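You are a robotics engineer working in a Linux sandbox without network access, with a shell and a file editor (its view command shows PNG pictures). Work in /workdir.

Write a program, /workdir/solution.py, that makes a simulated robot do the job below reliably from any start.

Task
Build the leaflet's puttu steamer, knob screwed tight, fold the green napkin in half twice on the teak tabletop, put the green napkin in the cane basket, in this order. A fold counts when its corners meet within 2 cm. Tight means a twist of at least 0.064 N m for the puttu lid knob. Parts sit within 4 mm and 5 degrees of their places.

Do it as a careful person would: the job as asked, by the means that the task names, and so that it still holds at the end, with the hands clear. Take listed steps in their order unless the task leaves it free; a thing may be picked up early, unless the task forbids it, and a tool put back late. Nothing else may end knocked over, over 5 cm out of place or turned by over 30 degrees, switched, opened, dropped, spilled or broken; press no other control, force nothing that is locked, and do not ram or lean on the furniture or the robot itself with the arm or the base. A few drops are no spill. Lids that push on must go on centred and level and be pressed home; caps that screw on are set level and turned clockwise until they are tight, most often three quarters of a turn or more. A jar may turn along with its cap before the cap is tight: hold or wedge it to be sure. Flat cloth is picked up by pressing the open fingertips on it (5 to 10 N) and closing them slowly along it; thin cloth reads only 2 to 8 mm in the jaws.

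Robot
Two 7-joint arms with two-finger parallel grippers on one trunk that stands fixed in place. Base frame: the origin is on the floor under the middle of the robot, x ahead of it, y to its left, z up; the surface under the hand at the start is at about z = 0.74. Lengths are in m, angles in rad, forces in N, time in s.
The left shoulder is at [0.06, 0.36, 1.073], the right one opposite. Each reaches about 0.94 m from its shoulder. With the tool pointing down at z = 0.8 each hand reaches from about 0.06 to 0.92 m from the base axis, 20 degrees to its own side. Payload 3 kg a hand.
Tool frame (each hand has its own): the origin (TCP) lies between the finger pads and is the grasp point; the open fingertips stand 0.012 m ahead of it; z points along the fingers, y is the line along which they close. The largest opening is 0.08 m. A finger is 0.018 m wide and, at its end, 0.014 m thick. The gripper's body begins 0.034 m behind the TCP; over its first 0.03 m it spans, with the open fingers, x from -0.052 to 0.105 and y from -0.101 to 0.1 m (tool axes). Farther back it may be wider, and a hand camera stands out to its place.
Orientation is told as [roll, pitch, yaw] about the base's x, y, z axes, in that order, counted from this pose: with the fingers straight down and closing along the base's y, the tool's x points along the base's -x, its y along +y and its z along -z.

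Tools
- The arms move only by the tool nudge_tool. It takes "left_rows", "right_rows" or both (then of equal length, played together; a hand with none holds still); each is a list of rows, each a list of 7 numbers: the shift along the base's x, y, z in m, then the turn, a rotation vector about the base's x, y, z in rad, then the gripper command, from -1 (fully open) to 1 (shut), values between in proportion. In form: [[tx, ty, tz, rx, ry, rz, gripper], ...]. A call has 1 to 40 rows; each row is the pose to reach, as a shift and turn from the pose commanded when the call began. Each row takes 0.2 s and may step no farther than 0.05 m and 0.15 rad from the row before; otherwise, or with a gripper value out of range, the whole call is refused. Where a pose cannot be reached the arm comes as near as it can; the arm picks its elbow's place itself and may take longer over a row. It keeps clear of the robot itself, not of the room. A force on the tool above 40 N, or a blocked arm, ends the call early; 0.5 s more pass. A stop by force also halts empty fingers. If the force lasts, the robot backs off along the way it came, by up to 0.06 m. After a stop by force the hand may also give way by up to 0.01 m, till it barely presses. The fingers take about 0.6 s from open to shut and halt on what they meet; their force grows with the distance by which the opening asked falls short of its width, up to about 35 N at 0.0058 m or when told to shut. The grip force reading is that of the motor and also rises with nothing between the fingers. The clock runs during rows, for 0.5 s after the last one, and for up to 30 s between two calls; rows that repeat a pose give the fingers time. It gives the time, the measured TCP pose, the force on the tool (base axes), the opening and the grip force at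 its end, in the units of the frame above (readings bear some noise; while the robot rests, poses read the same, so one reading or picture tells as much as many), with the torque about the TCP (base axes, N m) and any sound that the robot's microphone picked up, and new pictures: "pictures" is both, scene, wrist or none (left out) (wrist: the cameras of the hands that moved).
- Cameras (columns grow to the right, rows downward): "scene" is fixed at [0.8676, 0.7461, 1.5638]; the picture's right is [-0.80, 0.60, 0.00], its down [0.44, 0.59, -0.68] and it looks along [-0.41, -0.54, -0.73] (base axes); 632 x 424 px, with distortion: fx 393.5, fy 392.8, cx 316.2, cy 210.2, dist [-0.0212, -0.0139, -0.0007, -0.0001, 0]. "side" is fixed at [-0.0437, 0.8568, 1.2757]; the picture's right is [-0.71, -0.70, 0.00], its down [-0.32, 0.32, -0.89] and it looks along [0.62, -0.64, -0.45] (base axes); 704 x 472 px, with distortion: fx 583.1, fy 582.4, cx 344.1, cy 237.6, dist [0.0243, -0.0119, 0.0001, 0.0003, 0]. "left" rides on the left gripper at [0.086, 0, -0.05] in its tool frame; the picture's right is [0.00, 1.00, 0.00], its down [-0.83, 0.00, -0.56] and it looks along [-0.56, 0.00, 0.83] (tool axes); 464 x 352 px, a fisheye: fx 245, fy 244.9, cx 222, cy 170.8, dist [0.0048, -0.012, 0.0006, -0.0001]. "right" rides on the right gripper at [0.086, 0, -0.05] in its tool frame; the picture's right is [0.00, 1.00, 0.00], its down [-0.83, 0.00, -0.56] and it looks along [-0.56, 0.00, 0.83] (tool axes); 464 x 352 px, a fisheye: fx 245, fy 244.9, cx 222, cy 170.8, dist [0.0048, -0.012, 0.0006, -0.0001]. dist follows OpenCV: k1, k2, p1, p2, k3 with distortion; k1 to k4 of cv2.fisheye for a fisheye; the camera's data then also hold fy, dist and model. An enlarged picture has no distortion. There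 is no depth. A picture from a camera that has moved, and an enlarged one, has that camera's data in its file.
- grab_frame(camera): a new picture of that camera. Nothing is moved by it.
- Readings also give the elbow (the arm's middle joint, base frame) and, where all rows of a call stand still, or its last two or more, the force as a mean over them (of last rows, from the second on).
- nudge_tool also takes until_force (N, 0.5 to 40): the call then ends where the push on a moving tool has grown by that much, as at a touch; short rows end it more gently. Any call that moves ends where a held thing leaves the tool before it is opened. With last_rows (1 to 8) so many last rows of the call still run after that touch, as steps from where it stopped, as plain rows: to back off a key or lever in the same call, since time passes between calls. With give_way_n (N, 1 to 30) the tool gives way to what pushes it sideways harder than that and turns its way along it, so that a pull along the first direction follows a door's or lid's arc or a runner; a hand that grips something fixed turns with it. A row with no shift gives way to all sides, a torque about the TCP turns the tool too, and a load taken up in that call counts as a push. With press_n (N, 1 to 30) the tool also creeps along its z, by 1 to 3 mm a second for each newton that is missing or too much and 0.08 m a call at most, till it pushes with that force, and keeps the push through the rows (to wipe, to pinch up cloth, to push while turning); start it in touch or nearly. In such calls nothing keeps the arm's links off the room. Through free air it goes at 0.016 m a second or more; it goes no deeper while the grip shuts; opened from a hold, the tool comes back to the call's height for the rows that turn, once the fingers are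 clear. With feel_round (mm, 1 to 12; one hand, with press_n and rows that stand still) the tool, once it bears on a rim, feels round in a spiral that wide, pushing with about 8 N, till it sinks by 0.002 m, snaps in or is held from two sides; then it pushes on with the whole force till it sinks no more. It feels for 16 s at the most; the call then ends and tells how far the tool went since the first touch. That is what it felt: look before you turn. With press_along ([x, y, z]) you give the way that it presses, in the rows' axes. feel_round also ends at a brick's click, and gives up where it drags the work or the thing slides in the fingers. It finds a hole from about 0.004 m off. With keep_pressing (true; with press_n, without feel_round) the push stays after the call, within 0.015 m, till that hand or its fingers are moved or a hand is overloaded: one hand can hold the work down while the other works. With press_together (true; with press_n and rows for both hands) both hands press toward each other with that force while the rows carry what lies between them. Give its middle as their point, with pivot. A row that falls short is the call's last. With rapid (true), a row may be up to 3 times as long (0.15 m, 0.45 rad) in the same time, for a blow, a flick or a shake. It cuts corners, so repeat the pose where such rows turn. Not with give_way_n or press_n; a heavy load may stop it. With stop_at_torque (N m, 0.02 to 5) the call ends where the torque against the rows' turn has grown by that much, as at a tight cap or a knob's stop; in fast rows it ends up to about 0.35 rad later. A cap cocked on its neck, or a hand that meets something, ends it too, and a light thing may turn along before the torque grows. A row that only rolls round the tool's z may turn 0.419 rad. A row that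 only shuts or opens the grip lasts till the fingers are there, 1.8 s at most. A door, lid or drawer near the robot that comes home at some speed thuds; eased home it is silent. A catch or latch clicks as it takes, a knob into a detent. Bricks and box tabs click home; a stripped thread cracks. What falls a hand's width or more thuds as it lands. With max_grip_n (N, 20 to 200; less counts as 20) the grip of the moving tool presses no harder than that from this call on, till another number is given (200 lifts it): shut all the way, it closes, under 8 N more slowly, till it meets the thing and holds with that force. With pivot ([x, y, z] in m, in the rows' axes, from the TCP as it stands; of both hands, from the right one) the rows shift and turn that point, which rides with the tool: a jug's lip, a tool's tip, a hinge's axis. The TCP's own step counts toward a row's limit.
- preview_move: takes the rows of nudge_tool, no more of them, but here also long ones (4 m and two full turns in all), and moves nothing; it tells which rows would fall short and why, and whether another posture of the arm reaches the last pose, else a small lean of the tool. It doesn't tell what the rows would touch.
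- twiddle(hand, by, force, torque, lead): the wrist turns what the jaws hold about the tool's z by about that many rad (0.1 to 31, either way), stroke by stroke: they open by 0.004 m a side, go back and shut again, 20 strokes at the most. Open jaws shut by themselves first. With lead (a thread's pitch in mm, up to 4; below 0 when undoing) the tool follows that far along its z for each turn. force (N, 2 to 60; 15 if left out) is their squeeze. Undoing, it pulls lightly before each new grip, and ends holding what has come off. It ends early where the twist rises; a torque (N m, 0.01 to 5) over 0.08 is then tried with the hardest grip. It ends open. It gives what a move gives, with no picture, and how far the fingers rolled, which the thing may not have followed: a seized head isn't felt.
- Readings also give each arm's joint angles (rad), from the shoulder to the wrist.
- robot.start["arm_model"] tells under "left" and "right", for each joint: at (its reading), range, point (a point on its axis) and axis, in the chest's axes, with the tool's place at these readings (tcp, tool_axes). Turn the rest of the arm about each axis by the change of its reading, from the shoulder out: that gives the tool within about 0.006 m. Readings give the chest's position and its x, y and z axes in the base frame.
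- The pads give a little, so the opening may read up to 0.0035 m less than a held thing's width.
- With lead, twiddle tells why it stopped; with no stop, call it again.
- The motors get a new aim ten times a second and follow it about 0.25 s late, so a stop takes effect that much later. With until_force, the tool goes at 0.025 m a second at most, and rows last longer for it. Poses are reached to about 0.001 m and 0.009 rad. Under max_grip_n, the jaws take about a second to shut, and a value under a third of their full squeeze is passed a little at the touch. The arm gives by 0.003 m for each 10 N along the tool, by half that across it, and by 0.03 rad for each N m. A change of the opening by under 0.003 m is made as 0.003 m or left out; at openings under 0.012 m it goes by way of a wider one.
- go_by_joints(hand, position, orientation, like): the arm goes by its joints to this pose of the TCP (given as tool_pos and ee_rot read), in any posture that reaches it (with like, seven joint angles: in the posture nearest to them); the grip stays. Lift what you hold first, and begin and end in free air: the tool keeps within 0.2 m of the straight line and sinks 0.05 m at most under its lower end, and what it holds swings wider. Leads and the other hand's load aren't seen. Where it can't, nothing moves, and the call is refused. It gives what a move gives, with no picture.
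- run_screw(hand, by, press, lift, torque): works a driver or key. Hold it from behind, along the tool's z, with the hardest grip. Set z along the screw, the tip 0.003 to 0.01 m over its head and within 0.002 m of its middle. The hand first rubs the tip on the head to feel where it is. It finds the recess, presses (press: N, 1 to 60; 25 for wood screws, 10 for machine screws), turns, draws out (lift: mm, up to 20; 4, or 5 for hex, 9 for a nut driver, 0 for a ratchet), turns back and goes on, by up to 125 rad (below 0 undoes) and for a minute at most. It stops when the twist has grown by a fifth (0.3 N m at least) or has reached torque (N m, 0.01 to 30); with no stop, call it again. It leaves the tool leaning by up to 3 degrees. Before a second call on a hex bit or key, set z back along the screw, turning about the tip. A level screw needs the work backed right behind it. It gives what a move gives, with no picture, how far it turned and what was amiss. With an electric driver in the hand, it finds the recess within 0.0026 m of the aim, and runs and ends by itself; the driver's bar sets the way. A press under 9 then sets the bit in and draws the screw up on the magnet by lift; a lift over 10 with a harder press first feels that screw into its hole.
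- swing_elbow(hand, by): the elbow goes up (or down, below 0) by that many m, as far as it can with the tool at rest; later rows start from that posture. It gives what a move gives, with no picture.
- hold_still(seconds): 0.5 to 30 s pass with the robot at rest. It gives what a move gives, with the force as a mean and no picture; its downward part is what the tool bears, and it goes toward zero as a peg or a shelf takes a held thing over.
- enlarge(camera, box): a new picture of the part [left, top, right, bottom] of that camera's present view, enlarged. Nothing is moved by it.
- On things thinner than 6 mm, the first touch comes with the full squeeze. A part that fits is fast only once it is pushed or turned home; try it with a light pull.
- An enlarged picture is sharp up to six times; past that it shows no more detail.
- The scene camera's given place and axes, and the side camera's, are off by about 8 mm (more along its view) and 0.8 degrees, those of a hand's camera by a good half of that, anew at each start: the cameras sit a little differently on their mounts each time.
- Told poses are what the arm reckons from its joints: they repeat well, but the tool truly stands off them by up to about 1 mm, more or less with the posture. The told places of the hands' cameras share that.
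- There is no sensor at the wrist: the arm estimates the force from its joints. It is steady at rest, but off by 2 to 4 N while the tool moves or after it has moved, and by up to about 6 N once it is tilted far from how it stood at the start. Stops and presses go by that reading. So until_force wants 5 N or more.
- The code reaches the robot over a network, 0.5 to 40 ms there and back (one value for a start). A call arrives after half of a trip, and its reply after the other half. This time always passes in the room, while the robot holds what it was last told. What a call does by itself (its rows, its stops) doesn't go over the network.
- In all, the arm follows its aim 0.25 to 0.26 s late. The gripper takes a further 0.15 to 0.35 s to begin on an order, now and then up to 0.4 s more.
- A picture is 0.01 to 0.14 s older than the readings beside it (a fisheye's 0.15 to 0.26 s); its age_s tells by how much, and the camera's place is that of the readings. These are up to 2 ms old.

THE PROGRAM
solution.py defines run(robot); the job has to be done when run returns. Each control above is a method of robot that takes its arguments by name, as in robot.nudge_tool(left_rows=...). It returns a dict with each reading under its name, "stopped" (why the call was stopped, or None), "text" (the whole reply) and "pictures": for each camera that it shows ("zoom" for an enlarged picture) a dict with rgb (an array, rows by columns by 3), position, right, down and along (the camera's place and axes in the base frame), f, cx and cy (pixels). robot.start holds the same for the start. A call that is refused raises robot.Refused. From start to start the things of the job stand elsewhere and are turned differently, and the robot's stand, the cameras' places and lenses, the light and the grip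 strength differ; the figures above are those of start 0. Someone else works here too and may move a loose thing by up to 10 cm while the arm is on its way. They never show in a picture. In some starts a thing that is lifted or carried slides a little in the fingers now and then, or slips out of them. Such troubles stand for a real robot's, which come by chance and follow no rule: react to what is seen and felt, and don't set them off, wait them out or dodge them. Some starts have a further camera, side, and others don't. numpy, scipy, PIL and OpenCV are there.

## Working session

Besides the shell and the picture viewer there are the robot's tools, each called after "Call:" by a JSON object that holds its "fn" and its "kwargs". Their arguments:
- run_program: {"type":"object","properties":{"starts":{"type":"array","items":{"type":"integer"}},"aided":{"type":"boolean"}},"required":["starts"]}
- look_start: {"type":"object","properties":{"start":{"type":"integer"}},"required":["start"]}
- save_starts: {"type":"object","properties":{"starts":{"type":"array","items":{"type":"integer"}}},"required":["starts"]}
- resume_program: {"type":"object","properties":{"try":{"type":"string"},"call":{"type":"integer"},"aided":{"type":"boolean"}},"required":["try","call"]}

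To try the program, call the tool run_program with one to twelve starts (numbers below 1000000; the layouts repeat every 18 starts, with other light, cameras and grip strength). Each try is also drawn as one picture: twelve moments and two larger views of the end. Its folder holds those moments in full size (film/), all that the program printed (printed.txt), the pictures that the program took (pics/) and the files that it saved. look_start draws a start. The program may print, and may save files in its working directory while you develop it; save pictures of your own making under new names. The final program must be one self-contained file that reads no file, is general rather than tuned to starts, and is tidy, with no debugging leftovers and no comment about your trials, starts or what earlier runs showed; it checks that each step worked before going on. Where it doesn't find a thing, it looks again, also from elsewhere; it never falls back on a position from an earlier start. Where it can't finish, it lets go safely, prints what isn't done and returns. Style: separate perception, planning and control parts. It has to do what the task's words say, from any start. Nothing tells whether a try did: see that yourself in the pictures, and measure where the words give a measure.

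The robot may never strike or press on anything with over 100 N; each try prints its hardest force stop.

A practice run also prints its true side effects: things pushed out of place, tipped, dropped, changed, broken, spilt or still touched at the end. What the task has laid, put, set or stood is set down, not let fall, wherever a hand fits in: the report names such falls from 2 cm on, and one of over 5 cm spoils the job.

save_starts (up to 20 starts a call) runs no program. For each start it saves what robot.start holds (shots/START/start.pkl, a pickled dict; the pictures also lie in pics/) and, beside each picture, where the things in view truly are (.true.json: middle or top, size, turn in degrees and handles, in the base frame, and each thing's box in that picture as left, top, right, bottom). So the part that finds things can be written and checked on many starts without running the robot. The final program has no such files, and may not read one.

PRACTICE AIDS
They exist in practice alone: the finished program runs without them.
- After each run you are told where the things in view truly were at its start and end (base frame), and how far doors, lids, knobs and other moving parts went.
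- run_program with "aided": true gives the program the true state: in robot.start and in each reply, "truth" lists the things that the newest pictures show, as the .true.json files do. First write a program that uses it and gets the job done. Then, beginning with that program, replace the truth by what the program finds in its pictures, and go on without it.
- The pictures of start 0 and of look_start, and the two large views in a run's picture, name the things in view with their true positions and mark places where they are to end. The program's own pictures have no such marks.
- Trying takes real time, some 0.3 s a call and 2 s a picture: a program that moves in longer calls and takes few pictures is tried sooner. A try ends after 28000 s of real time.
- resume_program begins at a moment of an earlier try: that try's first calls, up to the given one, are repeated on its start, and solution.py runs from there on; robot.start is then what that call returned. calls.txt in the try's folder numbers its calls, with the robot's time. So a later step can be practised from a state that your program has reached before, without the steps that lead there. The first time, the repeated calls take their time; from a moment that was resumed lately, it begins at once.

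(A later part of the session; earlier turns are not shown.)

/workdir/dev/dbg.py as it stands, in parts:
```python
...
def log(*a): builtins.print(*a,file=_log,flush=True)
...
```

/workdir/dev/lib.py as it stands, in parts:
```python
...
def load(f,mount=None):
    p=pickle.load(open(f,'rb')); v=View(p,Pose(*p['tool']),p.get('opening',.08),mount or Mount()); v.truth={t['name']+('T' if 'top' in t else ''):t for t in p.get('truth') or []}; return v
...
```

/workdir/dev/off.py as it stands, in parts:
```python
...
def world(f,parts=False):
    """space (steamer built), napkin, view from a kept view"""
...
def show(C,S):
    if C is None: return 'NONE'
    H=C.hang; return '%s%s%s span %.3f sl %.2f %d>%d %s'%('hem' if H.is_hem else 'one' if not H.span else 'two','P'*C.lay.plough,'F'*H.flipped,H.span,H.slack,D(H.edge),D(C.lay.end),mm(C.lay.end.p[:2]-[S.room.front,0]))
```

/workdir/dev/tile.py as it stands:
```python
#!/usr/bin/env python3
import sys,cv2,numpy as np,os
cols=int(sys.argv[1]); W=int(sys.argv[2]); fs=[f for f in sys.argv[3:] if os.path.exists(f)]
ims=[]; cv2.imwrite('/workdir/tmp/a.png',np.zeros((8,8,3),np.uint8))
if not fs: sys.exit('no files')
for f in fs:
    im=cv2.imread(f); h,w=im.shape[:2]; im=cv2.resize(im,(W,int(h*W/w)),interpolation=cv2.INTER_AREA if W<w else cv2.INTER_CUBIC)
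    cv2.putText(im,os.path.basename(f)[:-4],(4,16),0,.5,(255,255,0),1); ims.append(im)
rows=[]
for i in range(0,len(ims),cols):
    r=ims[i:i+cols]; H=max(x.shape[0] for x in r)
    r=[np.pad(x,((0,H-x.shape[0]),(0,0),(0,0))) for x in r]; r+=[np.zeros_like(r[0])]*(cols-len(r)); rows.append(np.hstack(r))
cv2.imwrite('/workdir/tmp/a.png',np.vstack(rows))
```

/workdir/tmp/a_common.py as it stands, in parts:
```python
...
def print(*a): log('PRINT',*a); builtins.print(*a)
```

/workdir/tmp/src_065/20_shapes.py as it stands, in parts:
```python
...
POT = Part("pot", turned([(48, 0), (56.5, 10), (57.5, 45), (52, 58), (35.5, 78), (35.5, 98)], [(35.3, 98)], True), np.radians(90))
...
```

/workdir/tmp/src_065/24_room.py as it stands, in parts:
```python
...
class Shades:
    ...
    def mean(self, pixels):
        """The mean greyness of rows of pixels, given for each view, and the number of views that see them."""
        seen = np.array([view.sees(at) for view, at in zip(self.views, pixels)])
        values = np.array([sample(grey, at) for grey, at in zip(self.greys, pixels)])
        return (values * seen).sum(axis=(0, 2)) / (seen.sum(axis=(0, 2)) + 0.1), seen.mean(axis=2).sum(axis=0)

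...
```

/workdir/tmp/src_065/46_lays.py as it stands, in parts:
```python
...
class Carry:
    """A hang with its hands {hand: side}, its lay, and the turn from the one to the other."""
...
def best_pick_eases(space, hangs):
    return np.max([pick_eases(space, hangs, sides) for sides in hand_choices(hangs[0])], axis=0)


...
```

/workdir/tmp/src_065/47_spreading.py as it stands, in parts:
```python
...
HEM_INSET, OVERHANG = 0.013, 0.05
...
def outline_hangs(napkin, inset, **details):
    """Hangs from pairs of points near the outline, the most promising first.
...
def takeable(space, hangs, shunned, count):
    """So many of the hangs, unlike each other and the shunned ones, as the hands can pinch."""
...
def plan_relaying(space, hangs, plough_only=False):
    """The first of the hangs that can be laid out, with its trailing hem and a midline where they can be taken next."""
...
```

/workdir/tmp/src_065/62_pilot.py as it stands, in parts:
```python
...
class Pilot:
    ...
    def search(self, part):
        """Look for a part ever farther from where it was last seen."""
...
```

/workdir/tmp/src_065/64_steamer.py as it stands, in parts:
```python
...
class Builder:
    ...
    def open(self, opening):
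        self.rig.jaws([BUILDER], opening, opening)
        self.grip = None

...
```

```bash
cd /workdir; cat dev/off.py; cat tmp/f2.py | head -30; python dev/tile.py 4 450 runs/065_start216/n06_s.png runs/065_start216/n07_s.png runs/065_start216/n08_s.png runs/065_start216/n09_s.png runs/065_start217/n07_s.png runs/065_start217/n10_s.png runs/065_start219/n10_s.png runs/065_start220/n14_s.png runs/065_start221/n12_s.png runs/065_start221/n14_s.png runs/065_start225/n09_s.png runs/065_start225/n10_s.png
```

```text
exec(open('/workdir/dev/lib.py').read())
mm=lambda x:np.round(1000*np.asarray(x)).astype(int).tolist()
def tpose(T,S):
    t=T[NAMES[S]]; R=turn(UP*np.radians(t['yaw'])); return Pose(np.array(t['centre'])-R@[.0245 if S is CUP else 0,0,S.height/2],R)
_rigs={}
def world(f,parts=False):
    """space (steamer built), napkin, view from a kept view"""
    v=vload(f); T=v.truth; s=int(f.split('start')[1].split('/')[0])%18
    rig=_rigs.setdefault(s,None) or Rig(FakeRobot(s)); _rigs[s]=rig
    R=Room(); t=T['teak tabletopT']['top']; R.front=t[0]-.39; R.ends=(t[1]-.7775,t[1]+.7775)
    fp=lambda n,off: frame(at_height(T[n]['centre'],TABLE),np.radians(T[n]['yaw']+off))
    R.board=fp('yellow prep board',90); R.basket=fp('cane basket',90); R.leaflet=fp('puttu steamer leaflet',90)@frame(vec(-.0965,0,0),0)
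    pot=tpose(T,POT); R.parts={S:tpose(T,S) for S in PARTS} if parts else {POT:pot,NOZZLE:pot.raised(.091),CUP:pot.raised(.117),LID:pot.raised(.173),KNOB:pot.raised(.203)}
    c=np.array(T['green napkin']['own_corners']); m=np.array(T['green napkin']['centre'])
    N=Napkin(Plan(v,m-.33,m+.33,TABLE+.002),R.front)
    return Space(rig.arms,R),N,v
D=lambda q:round(np.degrees(heading(q.R[:,0])))
def show(C,S):
    if C is None: return 'NONE'
    H=C.hang; return '%s%s%s span %.3f sl %.2f %d>%d %s'%('hem' if H.is_hem else 'one' if not H.span else 'two','P'*C.lay.plough,'F'*H.flipped,H.span,H.slack,D(H.edge),D(C.lay.end),mm(C.lay.end.p[:2]-[S.room.front,0]))
import sys,glob,pickle,re,numpy as np
def C(d,n): return np.array(pickle.load(open('%s/%s.vw'%(d,n),'rb'))['truth']['green napkin']['own_corners'])
u=lambda a:np.array([np.cos(np.radians(a)),np.sin(np.radians(a)),0])
f=lambda v:'(%3.0f,%3.0f)'%tuple(1000*v[:2])
for d in sorted(sum([glob.glob('/workdir/runs/%s_start*'%r) for r in sys.argv[1:]],[])):
    L=[l for l in open(d+'/log.txt') if l.startswith(('LOOK',' PLAN',' IRON','  pinch'))]; seq=[]
    TR=[l for l in open(d+'/trace.txt') if l.startswith('#')]
    for l in L:
        if l.startswith('LOOK'): seq.append([l.split()[1],l,''])
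        elif seq: seq[-1][2]+=l
    for i,(n,look,act) in enumerate(seq[:-1]):
        if 'PLAN turn' not in act or ' f2 ' not in seq[i+1][1]: continue
        a,b=map(float,re.search(r'(-?\d+)>(-?\d+)',act).groups()); c=C(d,n); rest=np.argsort((c-c.mean(0))@u(a))[:2]; fw=-u(b); A=np.array([fw,np.cross([0,0,1],fw),[0,0,1]])
        e=C(d,seq[i+1][0]); out='moved '+f(A@(e-c)[rest].mean(0))
        if 'IRON' in seq[i+1][2] and i+2<len(seq): out+=' iron '+f(A@(C(d,seq[i+2][0])-e)[rest].mean(0))
        c0,c1=(int(re.search(r'#(\d+)',x).group(1)) for x in (look,seq[i+1][1])); B=[l for l in TR[c0:c1] if 'brush_out' in l or 'follow<lower' in l]
        print(d[-12:].replace('_start',':'),'%4d'%a,re.search(r'run.*\)',act)[0],re.search(r'pinch (\[.*?\])',act)[1],out,'z',[[round(1000*eval(p)[2]-752,1) for p in re.findall(r' [lr] p (\[.*?\])',l)] for l in B[-3::2]])
```

View /workdir/tmp/a.png

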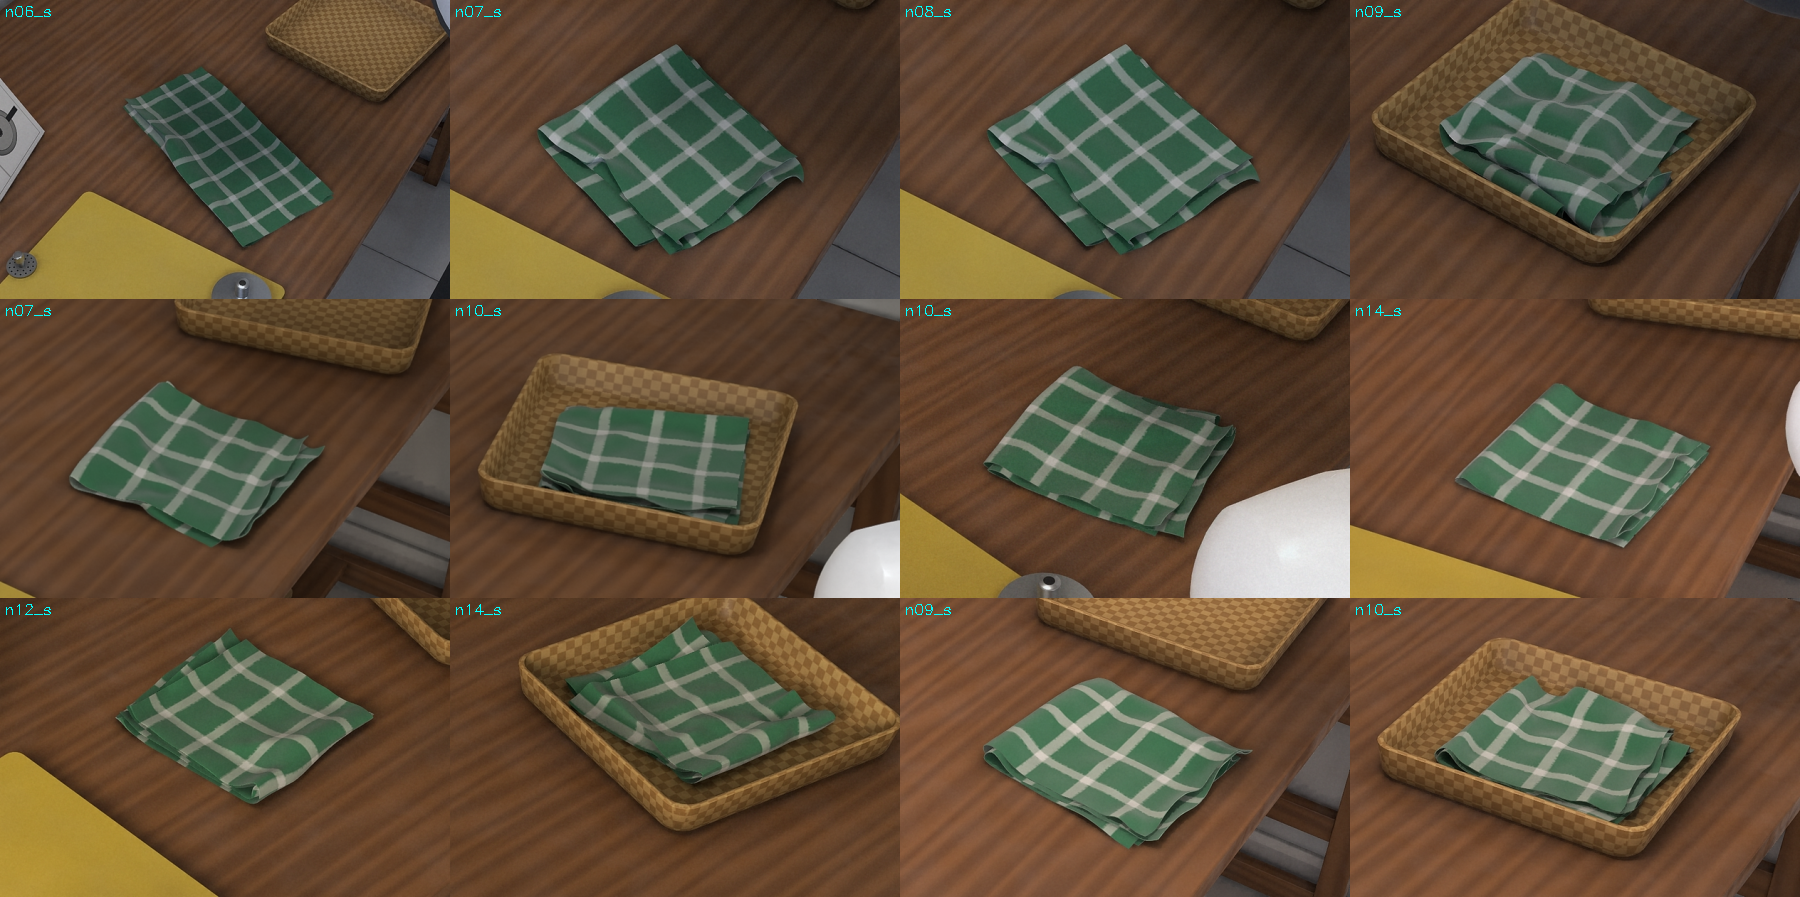

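```bash
cd /workdir; cat > tmp/f3.py <<'EOF'
import sys,glob,pickle,re,numpy as np
def C(d,n): return np.array(pickle.load(open('%s/%s.vw'%(d,n),'rb'))['truth']['green napkin']['own_corners'])
u=lambda a:np.array([np.cos(np.radians(a)),np.sin(np.radians(a)),0])
f=lambda v:'(%3.0f,%3.0f,%2.0f)'%tuple(1000*v)
for d in sorted(sum([glob.glob('/workdir/runs/%s_start*'%r) for r in sys.argv[1:]],[])):
    L=[l for l in open(d+'/log.txt') if l.startswith(('LOOK',' PLAN',' IRON','  pinch'))]; seq=[]
    for l in L:
        if l.startswith('LOOK'): seq.append([l.split()[1],l,''])
        elif seq: seq[-1][2]+=l
    for i,(n,look,act) in enumerate(seq[:-1]):
        if 'PLAN turn' not in act or ' f2 ' not in seq[i+1][1]: continue
        a,b=map(float,re.search(r'(-?\d+)>(-?\d+)',act).groups()); c=C(d,n); o=np.argsort((c-c.mean(0))@u(a)); fw=-u(b)
        mid=np.array(pickle.load(open('%s/%s.vw'%(d,n),'rb'))['truth']['green napkin']['centre']); side=np.cross([0,0,1],fw); side*=np.sign(side@(c.mean(0)-mid)); A=np.array([fw,side,[0,0,1]])
        low=o[:2][np.argsort(c[o[:2],2])]; top=o[2:]; top=top[np.argsort([ (t-low[0])%2 for t in top])[::-1]]
        # order: bottom(L1), L2, L3, L4(top)
        order=[low[0],low[1],top[1],top[0]]
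        e=C(d,seq[i+1][0]); ref=e[low].mean(0)*[1,1,0]+[0,0,.741]
        print(d[-12:].replace('_start',':'),'%4d'%a,re.search(r'\(.*\)',act)[0].replace(' ',''),re.search(r'pinch (\[.*?\])',act)[1].replace('0.00','').replace('0.0','.'),'low moved',f(A@(e-c)[low].mean(0))[:-4],'F1 pair diff',f(A@(c[order[1]]-c[order[0]]))[:-4],f(A@(c[order[2]]-c[order[3]]))[:-4],'|',*[f(A@(e[k]-ref)) for k in order])
EOF
python tmp/f3.py 065 064
```

```text
064:138   -6 (0.15,0.0) [54, 48] low moved (  3,  0 F1 pair diff ( -4,  3 (  0,  0 | (  2, -2, 0) ( -2,  2, 0) ( 12,  2,10) ( -3, -7,15)
064:138   -8 (0.15,0.0) [.11, 38] low moved (-46, 18 F1 pair diff (-10,  5 ( -5,  7 | (  2, -3, 0) ( -2,  3, 2) ( 11,-15,14) ( -7,-27,22)
064:198   -7 (0.15,0.0) [49, 53] low moved ( 86,-18, F1 pair diff (  1, -4 (  2, -3 | (  2,  2,-8) ( -2, -2,-14) (-62, 30, 4) (-69, 33,12)
064:198   -6 (0.15,0.0) [29, 44] low moved ( 41, 12 F1 pair diff ( 17, 12 ( 12, 25 | ( -9, -7,-1) (  9,  7, 2) ( -4, -2,18) ( -3,-26,23)
064:199   -8 (0.0,0.15) [48, 49] low moved (  1,  1 F1 pair diff (  9,  1 (  3,  6 | ( -2, -4, 0) (  2,  4, 0) (  6,  3,13) (  1, -0,13)
064:203 -178 (0.15,0.0) [29, .101] low moved (-15,  0 F1 pair diff ( -6, -1 (-10, -5, | (  2,  1, 0) ( -2, -1, 0) (-138,-110,12) ( 12,  0, 3)
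064:203 -172 (0.15,0.0) [72, 55] low moved ( -3, -2 F1 pair diff (  1,  5 ( -3,  6 | (  1, -2, 0) ( -1,  2, 3) (-10,  5,19) (-37,  2,16)
064:204   -7 (0.15,0.0) [45, 45] low moved ( 75,  2 F1 pair diff (-16, -0 ( -1,  2 | (  4, -5, 0) ( -4,  5,21) (-14, 18,20) (-41,  4,20)
064:206   -8 (0.0,0.3) [.108, 25] low moved (  0,  6 F1 pair diff (-18,-23 (  3, -6 | (  7, 14, 0) ( -7,-14,-1) ( 11,  7, 8) ( 26,  9, 1)
064:207    9 (0.0,0.3) [5, 5] low moved (  3,  3 F1 pair diff ( -5,  9 ( -2,  3 | (  2, -6, 0) ( -2,  6, 7) (  1,  8, 9) ( -8,  8,16)
064:208   -8 (0.0,0.15) [23, 21] low moved ( 13,  4 F1 pair diff (  1,  5 (-15, 18 | ( -1, -3, 0) (  1,  3, 1) ( 20,  5, 0) (  7,-16,13)
064:211  -15 (0.0,0.15) [23, 43] low moved (  9,  8 F1 pair diff (  1, 16 ( -6,  8 | ( -3, -5, 0) (  3,  5, 0) ( -0,-10,16) ( -5,  3,11)
064:213   -7 (0.0,0.15) [49, 34] low moved ( 11,  8 F1 pair diff ( -3,  5 ( -3,  6 | (  1, -4, 0) ( -1,  4, 6) (  1,  1,12) ( -9, -6,14)
064:214  -12 (0.15,0.0) [43, 54] low moved ( -0,  9 F1 pair diff ( -8, 24 ( 11, -6 | (  6,-10, 0) ( -6, 10, 0) ( 16, -2, 2) ( -1,  3,12)
065:216  -22 (0.15,0.15) [81, 22] low moved ( -2,  2 F1 pair diff ( -5,  5 (  4, -1 | (  1, -3, 0) ( -1,  3, 0) ( 27, -4, 0) (  4,  8, 6)
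065:217    0 (0.0,0.3) [25, 23] low moved ( -4,  1 F1 pair diff (  4,  2 (  0,  1 | (  1, -7, 0) ( -1,  7, 0) (  6, 11, 7) (-11, 10,13)
065:219   15 (0.0,0.15) [32, 61] low moved ( -4,  1 F1 pair diff ( -8, 10 ( -7,  7 | (  3, -7, 0) ( -3,  7, 0) ( 20,  3, 7) ( -1,  5,13)
065:220   -7 (0.0,0.15) [51, 54] low moved ( -0,  5 F1 pair diff ( -0, -7 (  2, -5 | ( -2,  5, 1) (  2, -5, 1) ( -8, -4, 7) (  1, -8, 2)
065:221 -174 (0.15,0.0) [.109, 4] low moved (-41, -3 F1 pair diff (-10,  7 ( -3, -3 | (  6, -4, 0) ( -6,  4, 2) ( -7,  9,15) (-26, 11, 9)
065:222    0 (0.3,0.0) [27, 32] low moved (-13, 12 F1 pair diff ( 25, 37 (  4,  2 | (-12,-24, 0) ( 12, 24, 0) ( 20, 19, 1) ( 21,  7, 6)
065:223   -1 (0.0,0.3) [.111, 24] low moved ( -6,  3 F1 pair diff (-39,-53 ( -3, -2 | ( 23, 26, 0) (-23,-26, 0) ( 24, 29, 6) ( 27, 18,15)
065:225   -7 (0.15,0.0) [36, 52] low moved ( -5, 13 F1 pair diff ( -2, -4 ( -2, -3 | ( -1,  5, 0) (  1, -5, 0) (  5, -8,11) ( 15,-12,12)
```

```bash
cd /workdir; cat > tmp/o1.py <<'EOF'
exec(open('/workdir/dev/off.py').read())
import time
S,N,v=world('/workdir/runs/065_start218/n01.vw',True); R=S.room
hs=takeable(S,outline_hangs(N,HEM_INSET),[],8); print(len(outline_hangs(N,HEM_INSET)),len(hs))
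oh=outline_hangs(N,HEM_INSET)[:300]; print(np.sort(best_pick_eases(S,oh))[::-1][:20].round(2))
_f=Carry.is_free
def fr(c):
    r=_f(c); print(int(r),end=''); return r
Carry.is_free=fr
for h in hs[:3]:
    print(show(plan_relaying(S,[h]),S))
print(R.parts.keys(), R.parts[POT].p)
EOF
python tmp/o1.py 2>&1 | tail -20; grep -n "OOR\|out of reach" runs/065_start219/log.txt runs/065_start220/log.txt | cut -c1-300; tail -5 runs/065_start226/log.txt | cut -c1-200
```

```text
       [0.0045, 0.012 ],
       [0.0065, 0.012 ],
       [0.0065, 0.028 ]]), rims=array([[0.021, 0.003],
       [0.006, 0.028]]), is_vessel=False), side_tilt=np.float64(2.0943951023931953), handle=None), Part(name='lid', body=Turned(profile=array([[0.0375, 0.    ],
       [0.0375, 0.006 ],
       [0.045 , 0.006 ],
       [0.045 , 0.009 ],
       [0.036 , 0.0145],
       [0.02  , 0.0205],
       [0.0072, 0.022 ],
       [0.0072, 0.03  ],
       [0.0025, 0.03  ],
       [0.0025, 0.04  ]]), rims=array([[0.045 , 0.009 ],
       [0.0072, 0.03  ]]), is_vessel=False), side_tilt=np.float64(2.5132741228718345), handle=None), Part(name='knob', body=Turned(profile=array([[0.01  , 0.    ],
       [0.0117, 0.003 ],
       [0.0117, 0.016 ],
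       [0.0092, 0.019 ]]), rims=array([[0.0092, 0.019 ],
       [0.01  , 0.    ],
       [0.0117, 0.016 ],
       [0.0117, 0.003 ]]), is_vessel=False), side_tilt=np.float64(1.5707963267948966), handle=None)]) [0.558 0.722 0.74 ]
runs/065_start219/log.txt:50:  #281 t=554.5 nudge_tool left hand out of reach, approached as far as the arm can: row 15 (row 15: the arm would meet the other arm; short by 0.008 m and 0.017 rad)
runs/065_start220/log.txt:55:  #347 t=692.4 nudge_tool left hand out of reach, approached as far as the arm can: row 14 (row 14: the arm would meet the other arm; short by 0.01 m and 0.0 rad)
runs/065_start220/log.txt:64:  #375 t=753.1 nudge_tool right hand out of reach, approached as far as the arm can: row 1 (row 1: the arm would meet the other arm; short by 0.004 m and 0.017 rad)
  File "solution.py", line 2096, in glide
    raise StepFailed(f"a hand did not get to its place ({reply['stopped'] or 'out of reach'})")
<run_path>.StepFailed: a hand did not get to its place (stopped in row 4 (left hand): the force on the tool passed its limit at 40 N (the readings are from after the stop); the commanded pose is now t

end t 34.1 real 59
```

```bash
cd /workdir; sed -i '$d' tmp/o1.py; python tmp/o1.py 2>&1 | tail -20; sed -n 272,284p runs/065_start219/calls.txt | cut -c1-200; grep -n "^#2[78][0-9]" runs/065_start219/trace.txt | cut -c1-330 | sed -n 5,16p
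```

```text
497 8
[1. 1. 1. 1. 1. 1. 1. 1. 1. 1. 1. 1. 1. 1. 1. 1. 1. 1. 1. 1.]
NONE
NONE
NONE
272 535.8 s nudge_tool
273 536.5 s nudge_tool
274 537.2 s nudge_tool
275 537.9 s nudge_tool
276 540.2 s nudge_tool
277 541.1 s nudge_tool
278 542.0 s nudge_tool
279 542.9 s nudge_tool
280 550.5 s nudge_tool
281 554.5 s nudge_tool
282 563.0 s nudge_tool
283 564.2 s nudge_tool
284 565.9 s nudge_tool
274:#274 t=537.2 nudge_tool play bear_down<bd<pinch<pinch<carry_out {'left_rows': 1, 'right_rows': 1} l p [0.4993, 0.1691, 0.755] r [-0.042, -0.147, -1.335] w 0.0516 gf 0.0 F [-3.1, 0.0, 8.3] T [0.04, -0.17, 0.07] r p [0.5295, 0.0433, 0.7551] r [0.04, -0.149, 1.794] w 0.0516 gf 0.2 F [-0.9, 3.7, 7.0] T [-0.37, -0.16, -0.04] 
275:#275 t=537.9 nudge_tool play bear_down<bd<pinch<pinch<carry_out {'left_rows': 1, 'right_rows': 1} l p [0.4993, 0.1691, 0.755] r [-0.042, -0.147, -1.335] w 0.0516 gf 0.0 F [-2.8, 0.0, 8.0] T [0.02, -0.16, 0.06] r p [0.5296, 0.0434, 0.755] r [0.04, -0.149, 1.793] w 0.0516 gf 0.1 F [-3.3, 1.0, 9.9] T [-0.38, -0.14, -0.08] 
276:#276 t=540.2 nudge_tool play work_jaws<pinch<pinch<carry_out<carry_out {'left_rows': 9, 'right_rows': 9} l p [0.4756, 0.1615, 0.7558] r [-0.054, -0.146, -1.334] w 0.0113 gf 35.7 F [1.0, -3.7, 9.1] T [0.14, -0.04, -0.09] r p [0.5053, 0.0398, 0.7559] r [0.047, -0.155, 1.796] w 0.0035 gf 11.7 F [0.1, 5.7, 9.5] T [0.08, -0.18, -
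277:#277 t=541.1 nudge_tool play jaws<pinch<pinch<carry_out<carry_out {'left_rows': 2, 'right_rows': 2} l p [0.4756, 0.1616, 0.7558] r [-0.054, -0.146, -1.334] w 0.0113 gf 35.9 F [0.6, -3.5, 8.4] T [0.04, -0.05, -0.09] r p [0.5054, 0.0399, 0.7559] r [0.046, -0.155, 1.796] w 0.0035 gf 11.6 F [0.1, 5.2, 10.3] T [0.06, -0.16, -0.31
278:#278 t=542.0 nudge_tool play jaws<pinch<pinch<carry_out<carry_out {'left_rows': 2, 'right_rows': 2} l p [0.4756, 0.1616, 0.7558] r [-0.054, -0.146, -1.334] w 0.0113 gf 36.2 F [0.7, -3.5, 8.0] T [0.02, -0.05, -0.09] r p [0.5054, 0.0399, 0.7559] r [0.046, -0.155, 1.796] w 0.0035 gf 12.2 F [0.1, 5.2, 10.5] T [0.05, -0.17, -0.3]
279:#279 t=542.9 nudge_tool play jaws<pinch<pinch<carry_out<carry_out {'left_rows': 2, 'right_rows': 2} l p [0.4756, 0.1616, 0.7558] r [-0.054, -0.146, -1.334] w 0.0113 gf 35.7 F [0.8, -3.6, 8.0] T [0.04, -0.06, -0.09] r p [0.5054, 0.0399, 0.7559] r [0.046, -0.155, 1.796] w 0.0035 gf 12.1 F [0.1, 5.4, 10.3] T [0.05, -0.17, -0.3]
280:#280 t=550.5 nudge_tool play follow<carry_out<carry_out<stow<advance {'left_rows': 35, 'right_rows': 35} l p [0.377, -0.2351, 0.9481] r [-0.045, -0.154, -1.44] w 0.0035 gf 14.8 F [-0.1, -1.0, -0.5] T [-0.03, -0.08, -0.05] r p [0.3925, -0.3685, 0.9469] r [0.169, -0.162, 1.663] w 0.0032 gf 10.5 F [-0.7, 2.1, 0.4] T [0.03, -0.0
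281:#281 t=554.5 nudge_tool play follow<lower<carry_out<carry_out<stow {'left_rows': 18, 'right_rows': 18} l p [0.5563, -0.2147, 0.7928] r [-0.006, -0.192, -1.458] w 0.0035 gf 14.8 F [-0.5, -0.1, -0.5] T [-0.05, -0.05, -0.03] r p [0.5769, -0.3436, 0.7864] r [0.04, -0.152, 1.686] w 0.0032 gf 11.2 F [0.3, 1.9, -0.3] T [-0.11, 0.09
282:#282 t=563.0 nudge_tool play follow<lower<carry_out<carry_out<stow {'left_rows': 40, 'right_rows': 40} l p [0.4843, 0.1656, 0.7801] r [-0.047, -0.145, -1.332] w 0.0035 gf 14.3 F [-1.9, -1.0, 0.8] T [0.11, -0.23, -0.07] r p [0.5145, 0.0379, 0.7813] r [0.044, -0.147, 1.791] w 0.0032 gf 11.0 F [-2.3, -0.8, 1.2] T [0.1, -0.28, -
283:#283 t=564.2 nudge_tool play follow<lower<carry_out<carry_out<stow {'left_rows': 1, 'right_rows': 1} l p [0.4998, 0.1686, 0.7713] r [-0.035, -0.153, -1.333] w 0.0032 gf 35.9 F [-2.3, -0.6, 2.4] T [0.06, -0.12, -0.09] r p [0.5288, 0.0421, 0.7697] r [0.035, -0.152, 1.792] w 0.0032 gf 11.0 F [-0.4, 1.8, 0.9] T [-0.11, -0.05, -0
284:#284 t=565.9 nudge_tool play jaws<let_go<withdraw<carry_out<carry_out {'left_rows': 3, 'right_rows': 3} l p [0.4991, 0.1692, 0.7698] r [-0.036, -0.154, -1.332] w 0.0241 gf 0.0 F [-0.7, -0.3, 0.2] T [0.02, -0.08, -0.01] r p [0.5289, 0.0419, 0.7699] r [0.035, -0.152, 1.802] w 0.0241 gf 0.1 F [-1.5, 0.6, 1.0] T [-0.14, -0.2, -0
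285:#285 t=567.0 nudge_tool play follow<let_go<withdraw<carry_out<carry_out {'left_rows': 3, 'right_rows': 3} l p [0.4988, 0.1696, 0.8147] r [-0.035, -0.154, -1.332] w 0.0241 gf 0.1 F [0.1, -0.9, 0.2] T [0.17, -0.01, -0.14] r p [0.5291, 0.0416, 0.8145] r [0.035, -0.152, 1.802] w 0.0241 gf 0.0 F [-0.8, 0.5, 0.3] T [0.03, 0.01, -0
```

```bash
cd /workdir; wc -l src/*.py; ls runs | tail -8
```

```text
   119 src/00_geometry.py
   122 src/10_camera.py
   146 src/20_shapes.py
    90 src/22_fit.py
   277 src/24_room.py
   207 src/30_napkin.py
    54 src/40_kinematics.py
   184 src/42_clearance.py
   195 src/44_grasps.py
   282 src/46_lays.py
   143 src/47_spreading.py
   188 src/48_folding.py
   118 src/60_rig.py
   145 src/62_pilot.py
   281 src/64_steamer.py
   306 src/66_cloth.py
    19 src/90_main.py
  2876 total
065_start220
065_start221
065_start222
065_start223
065_start224
065_start225
065_start226
065_start227
```

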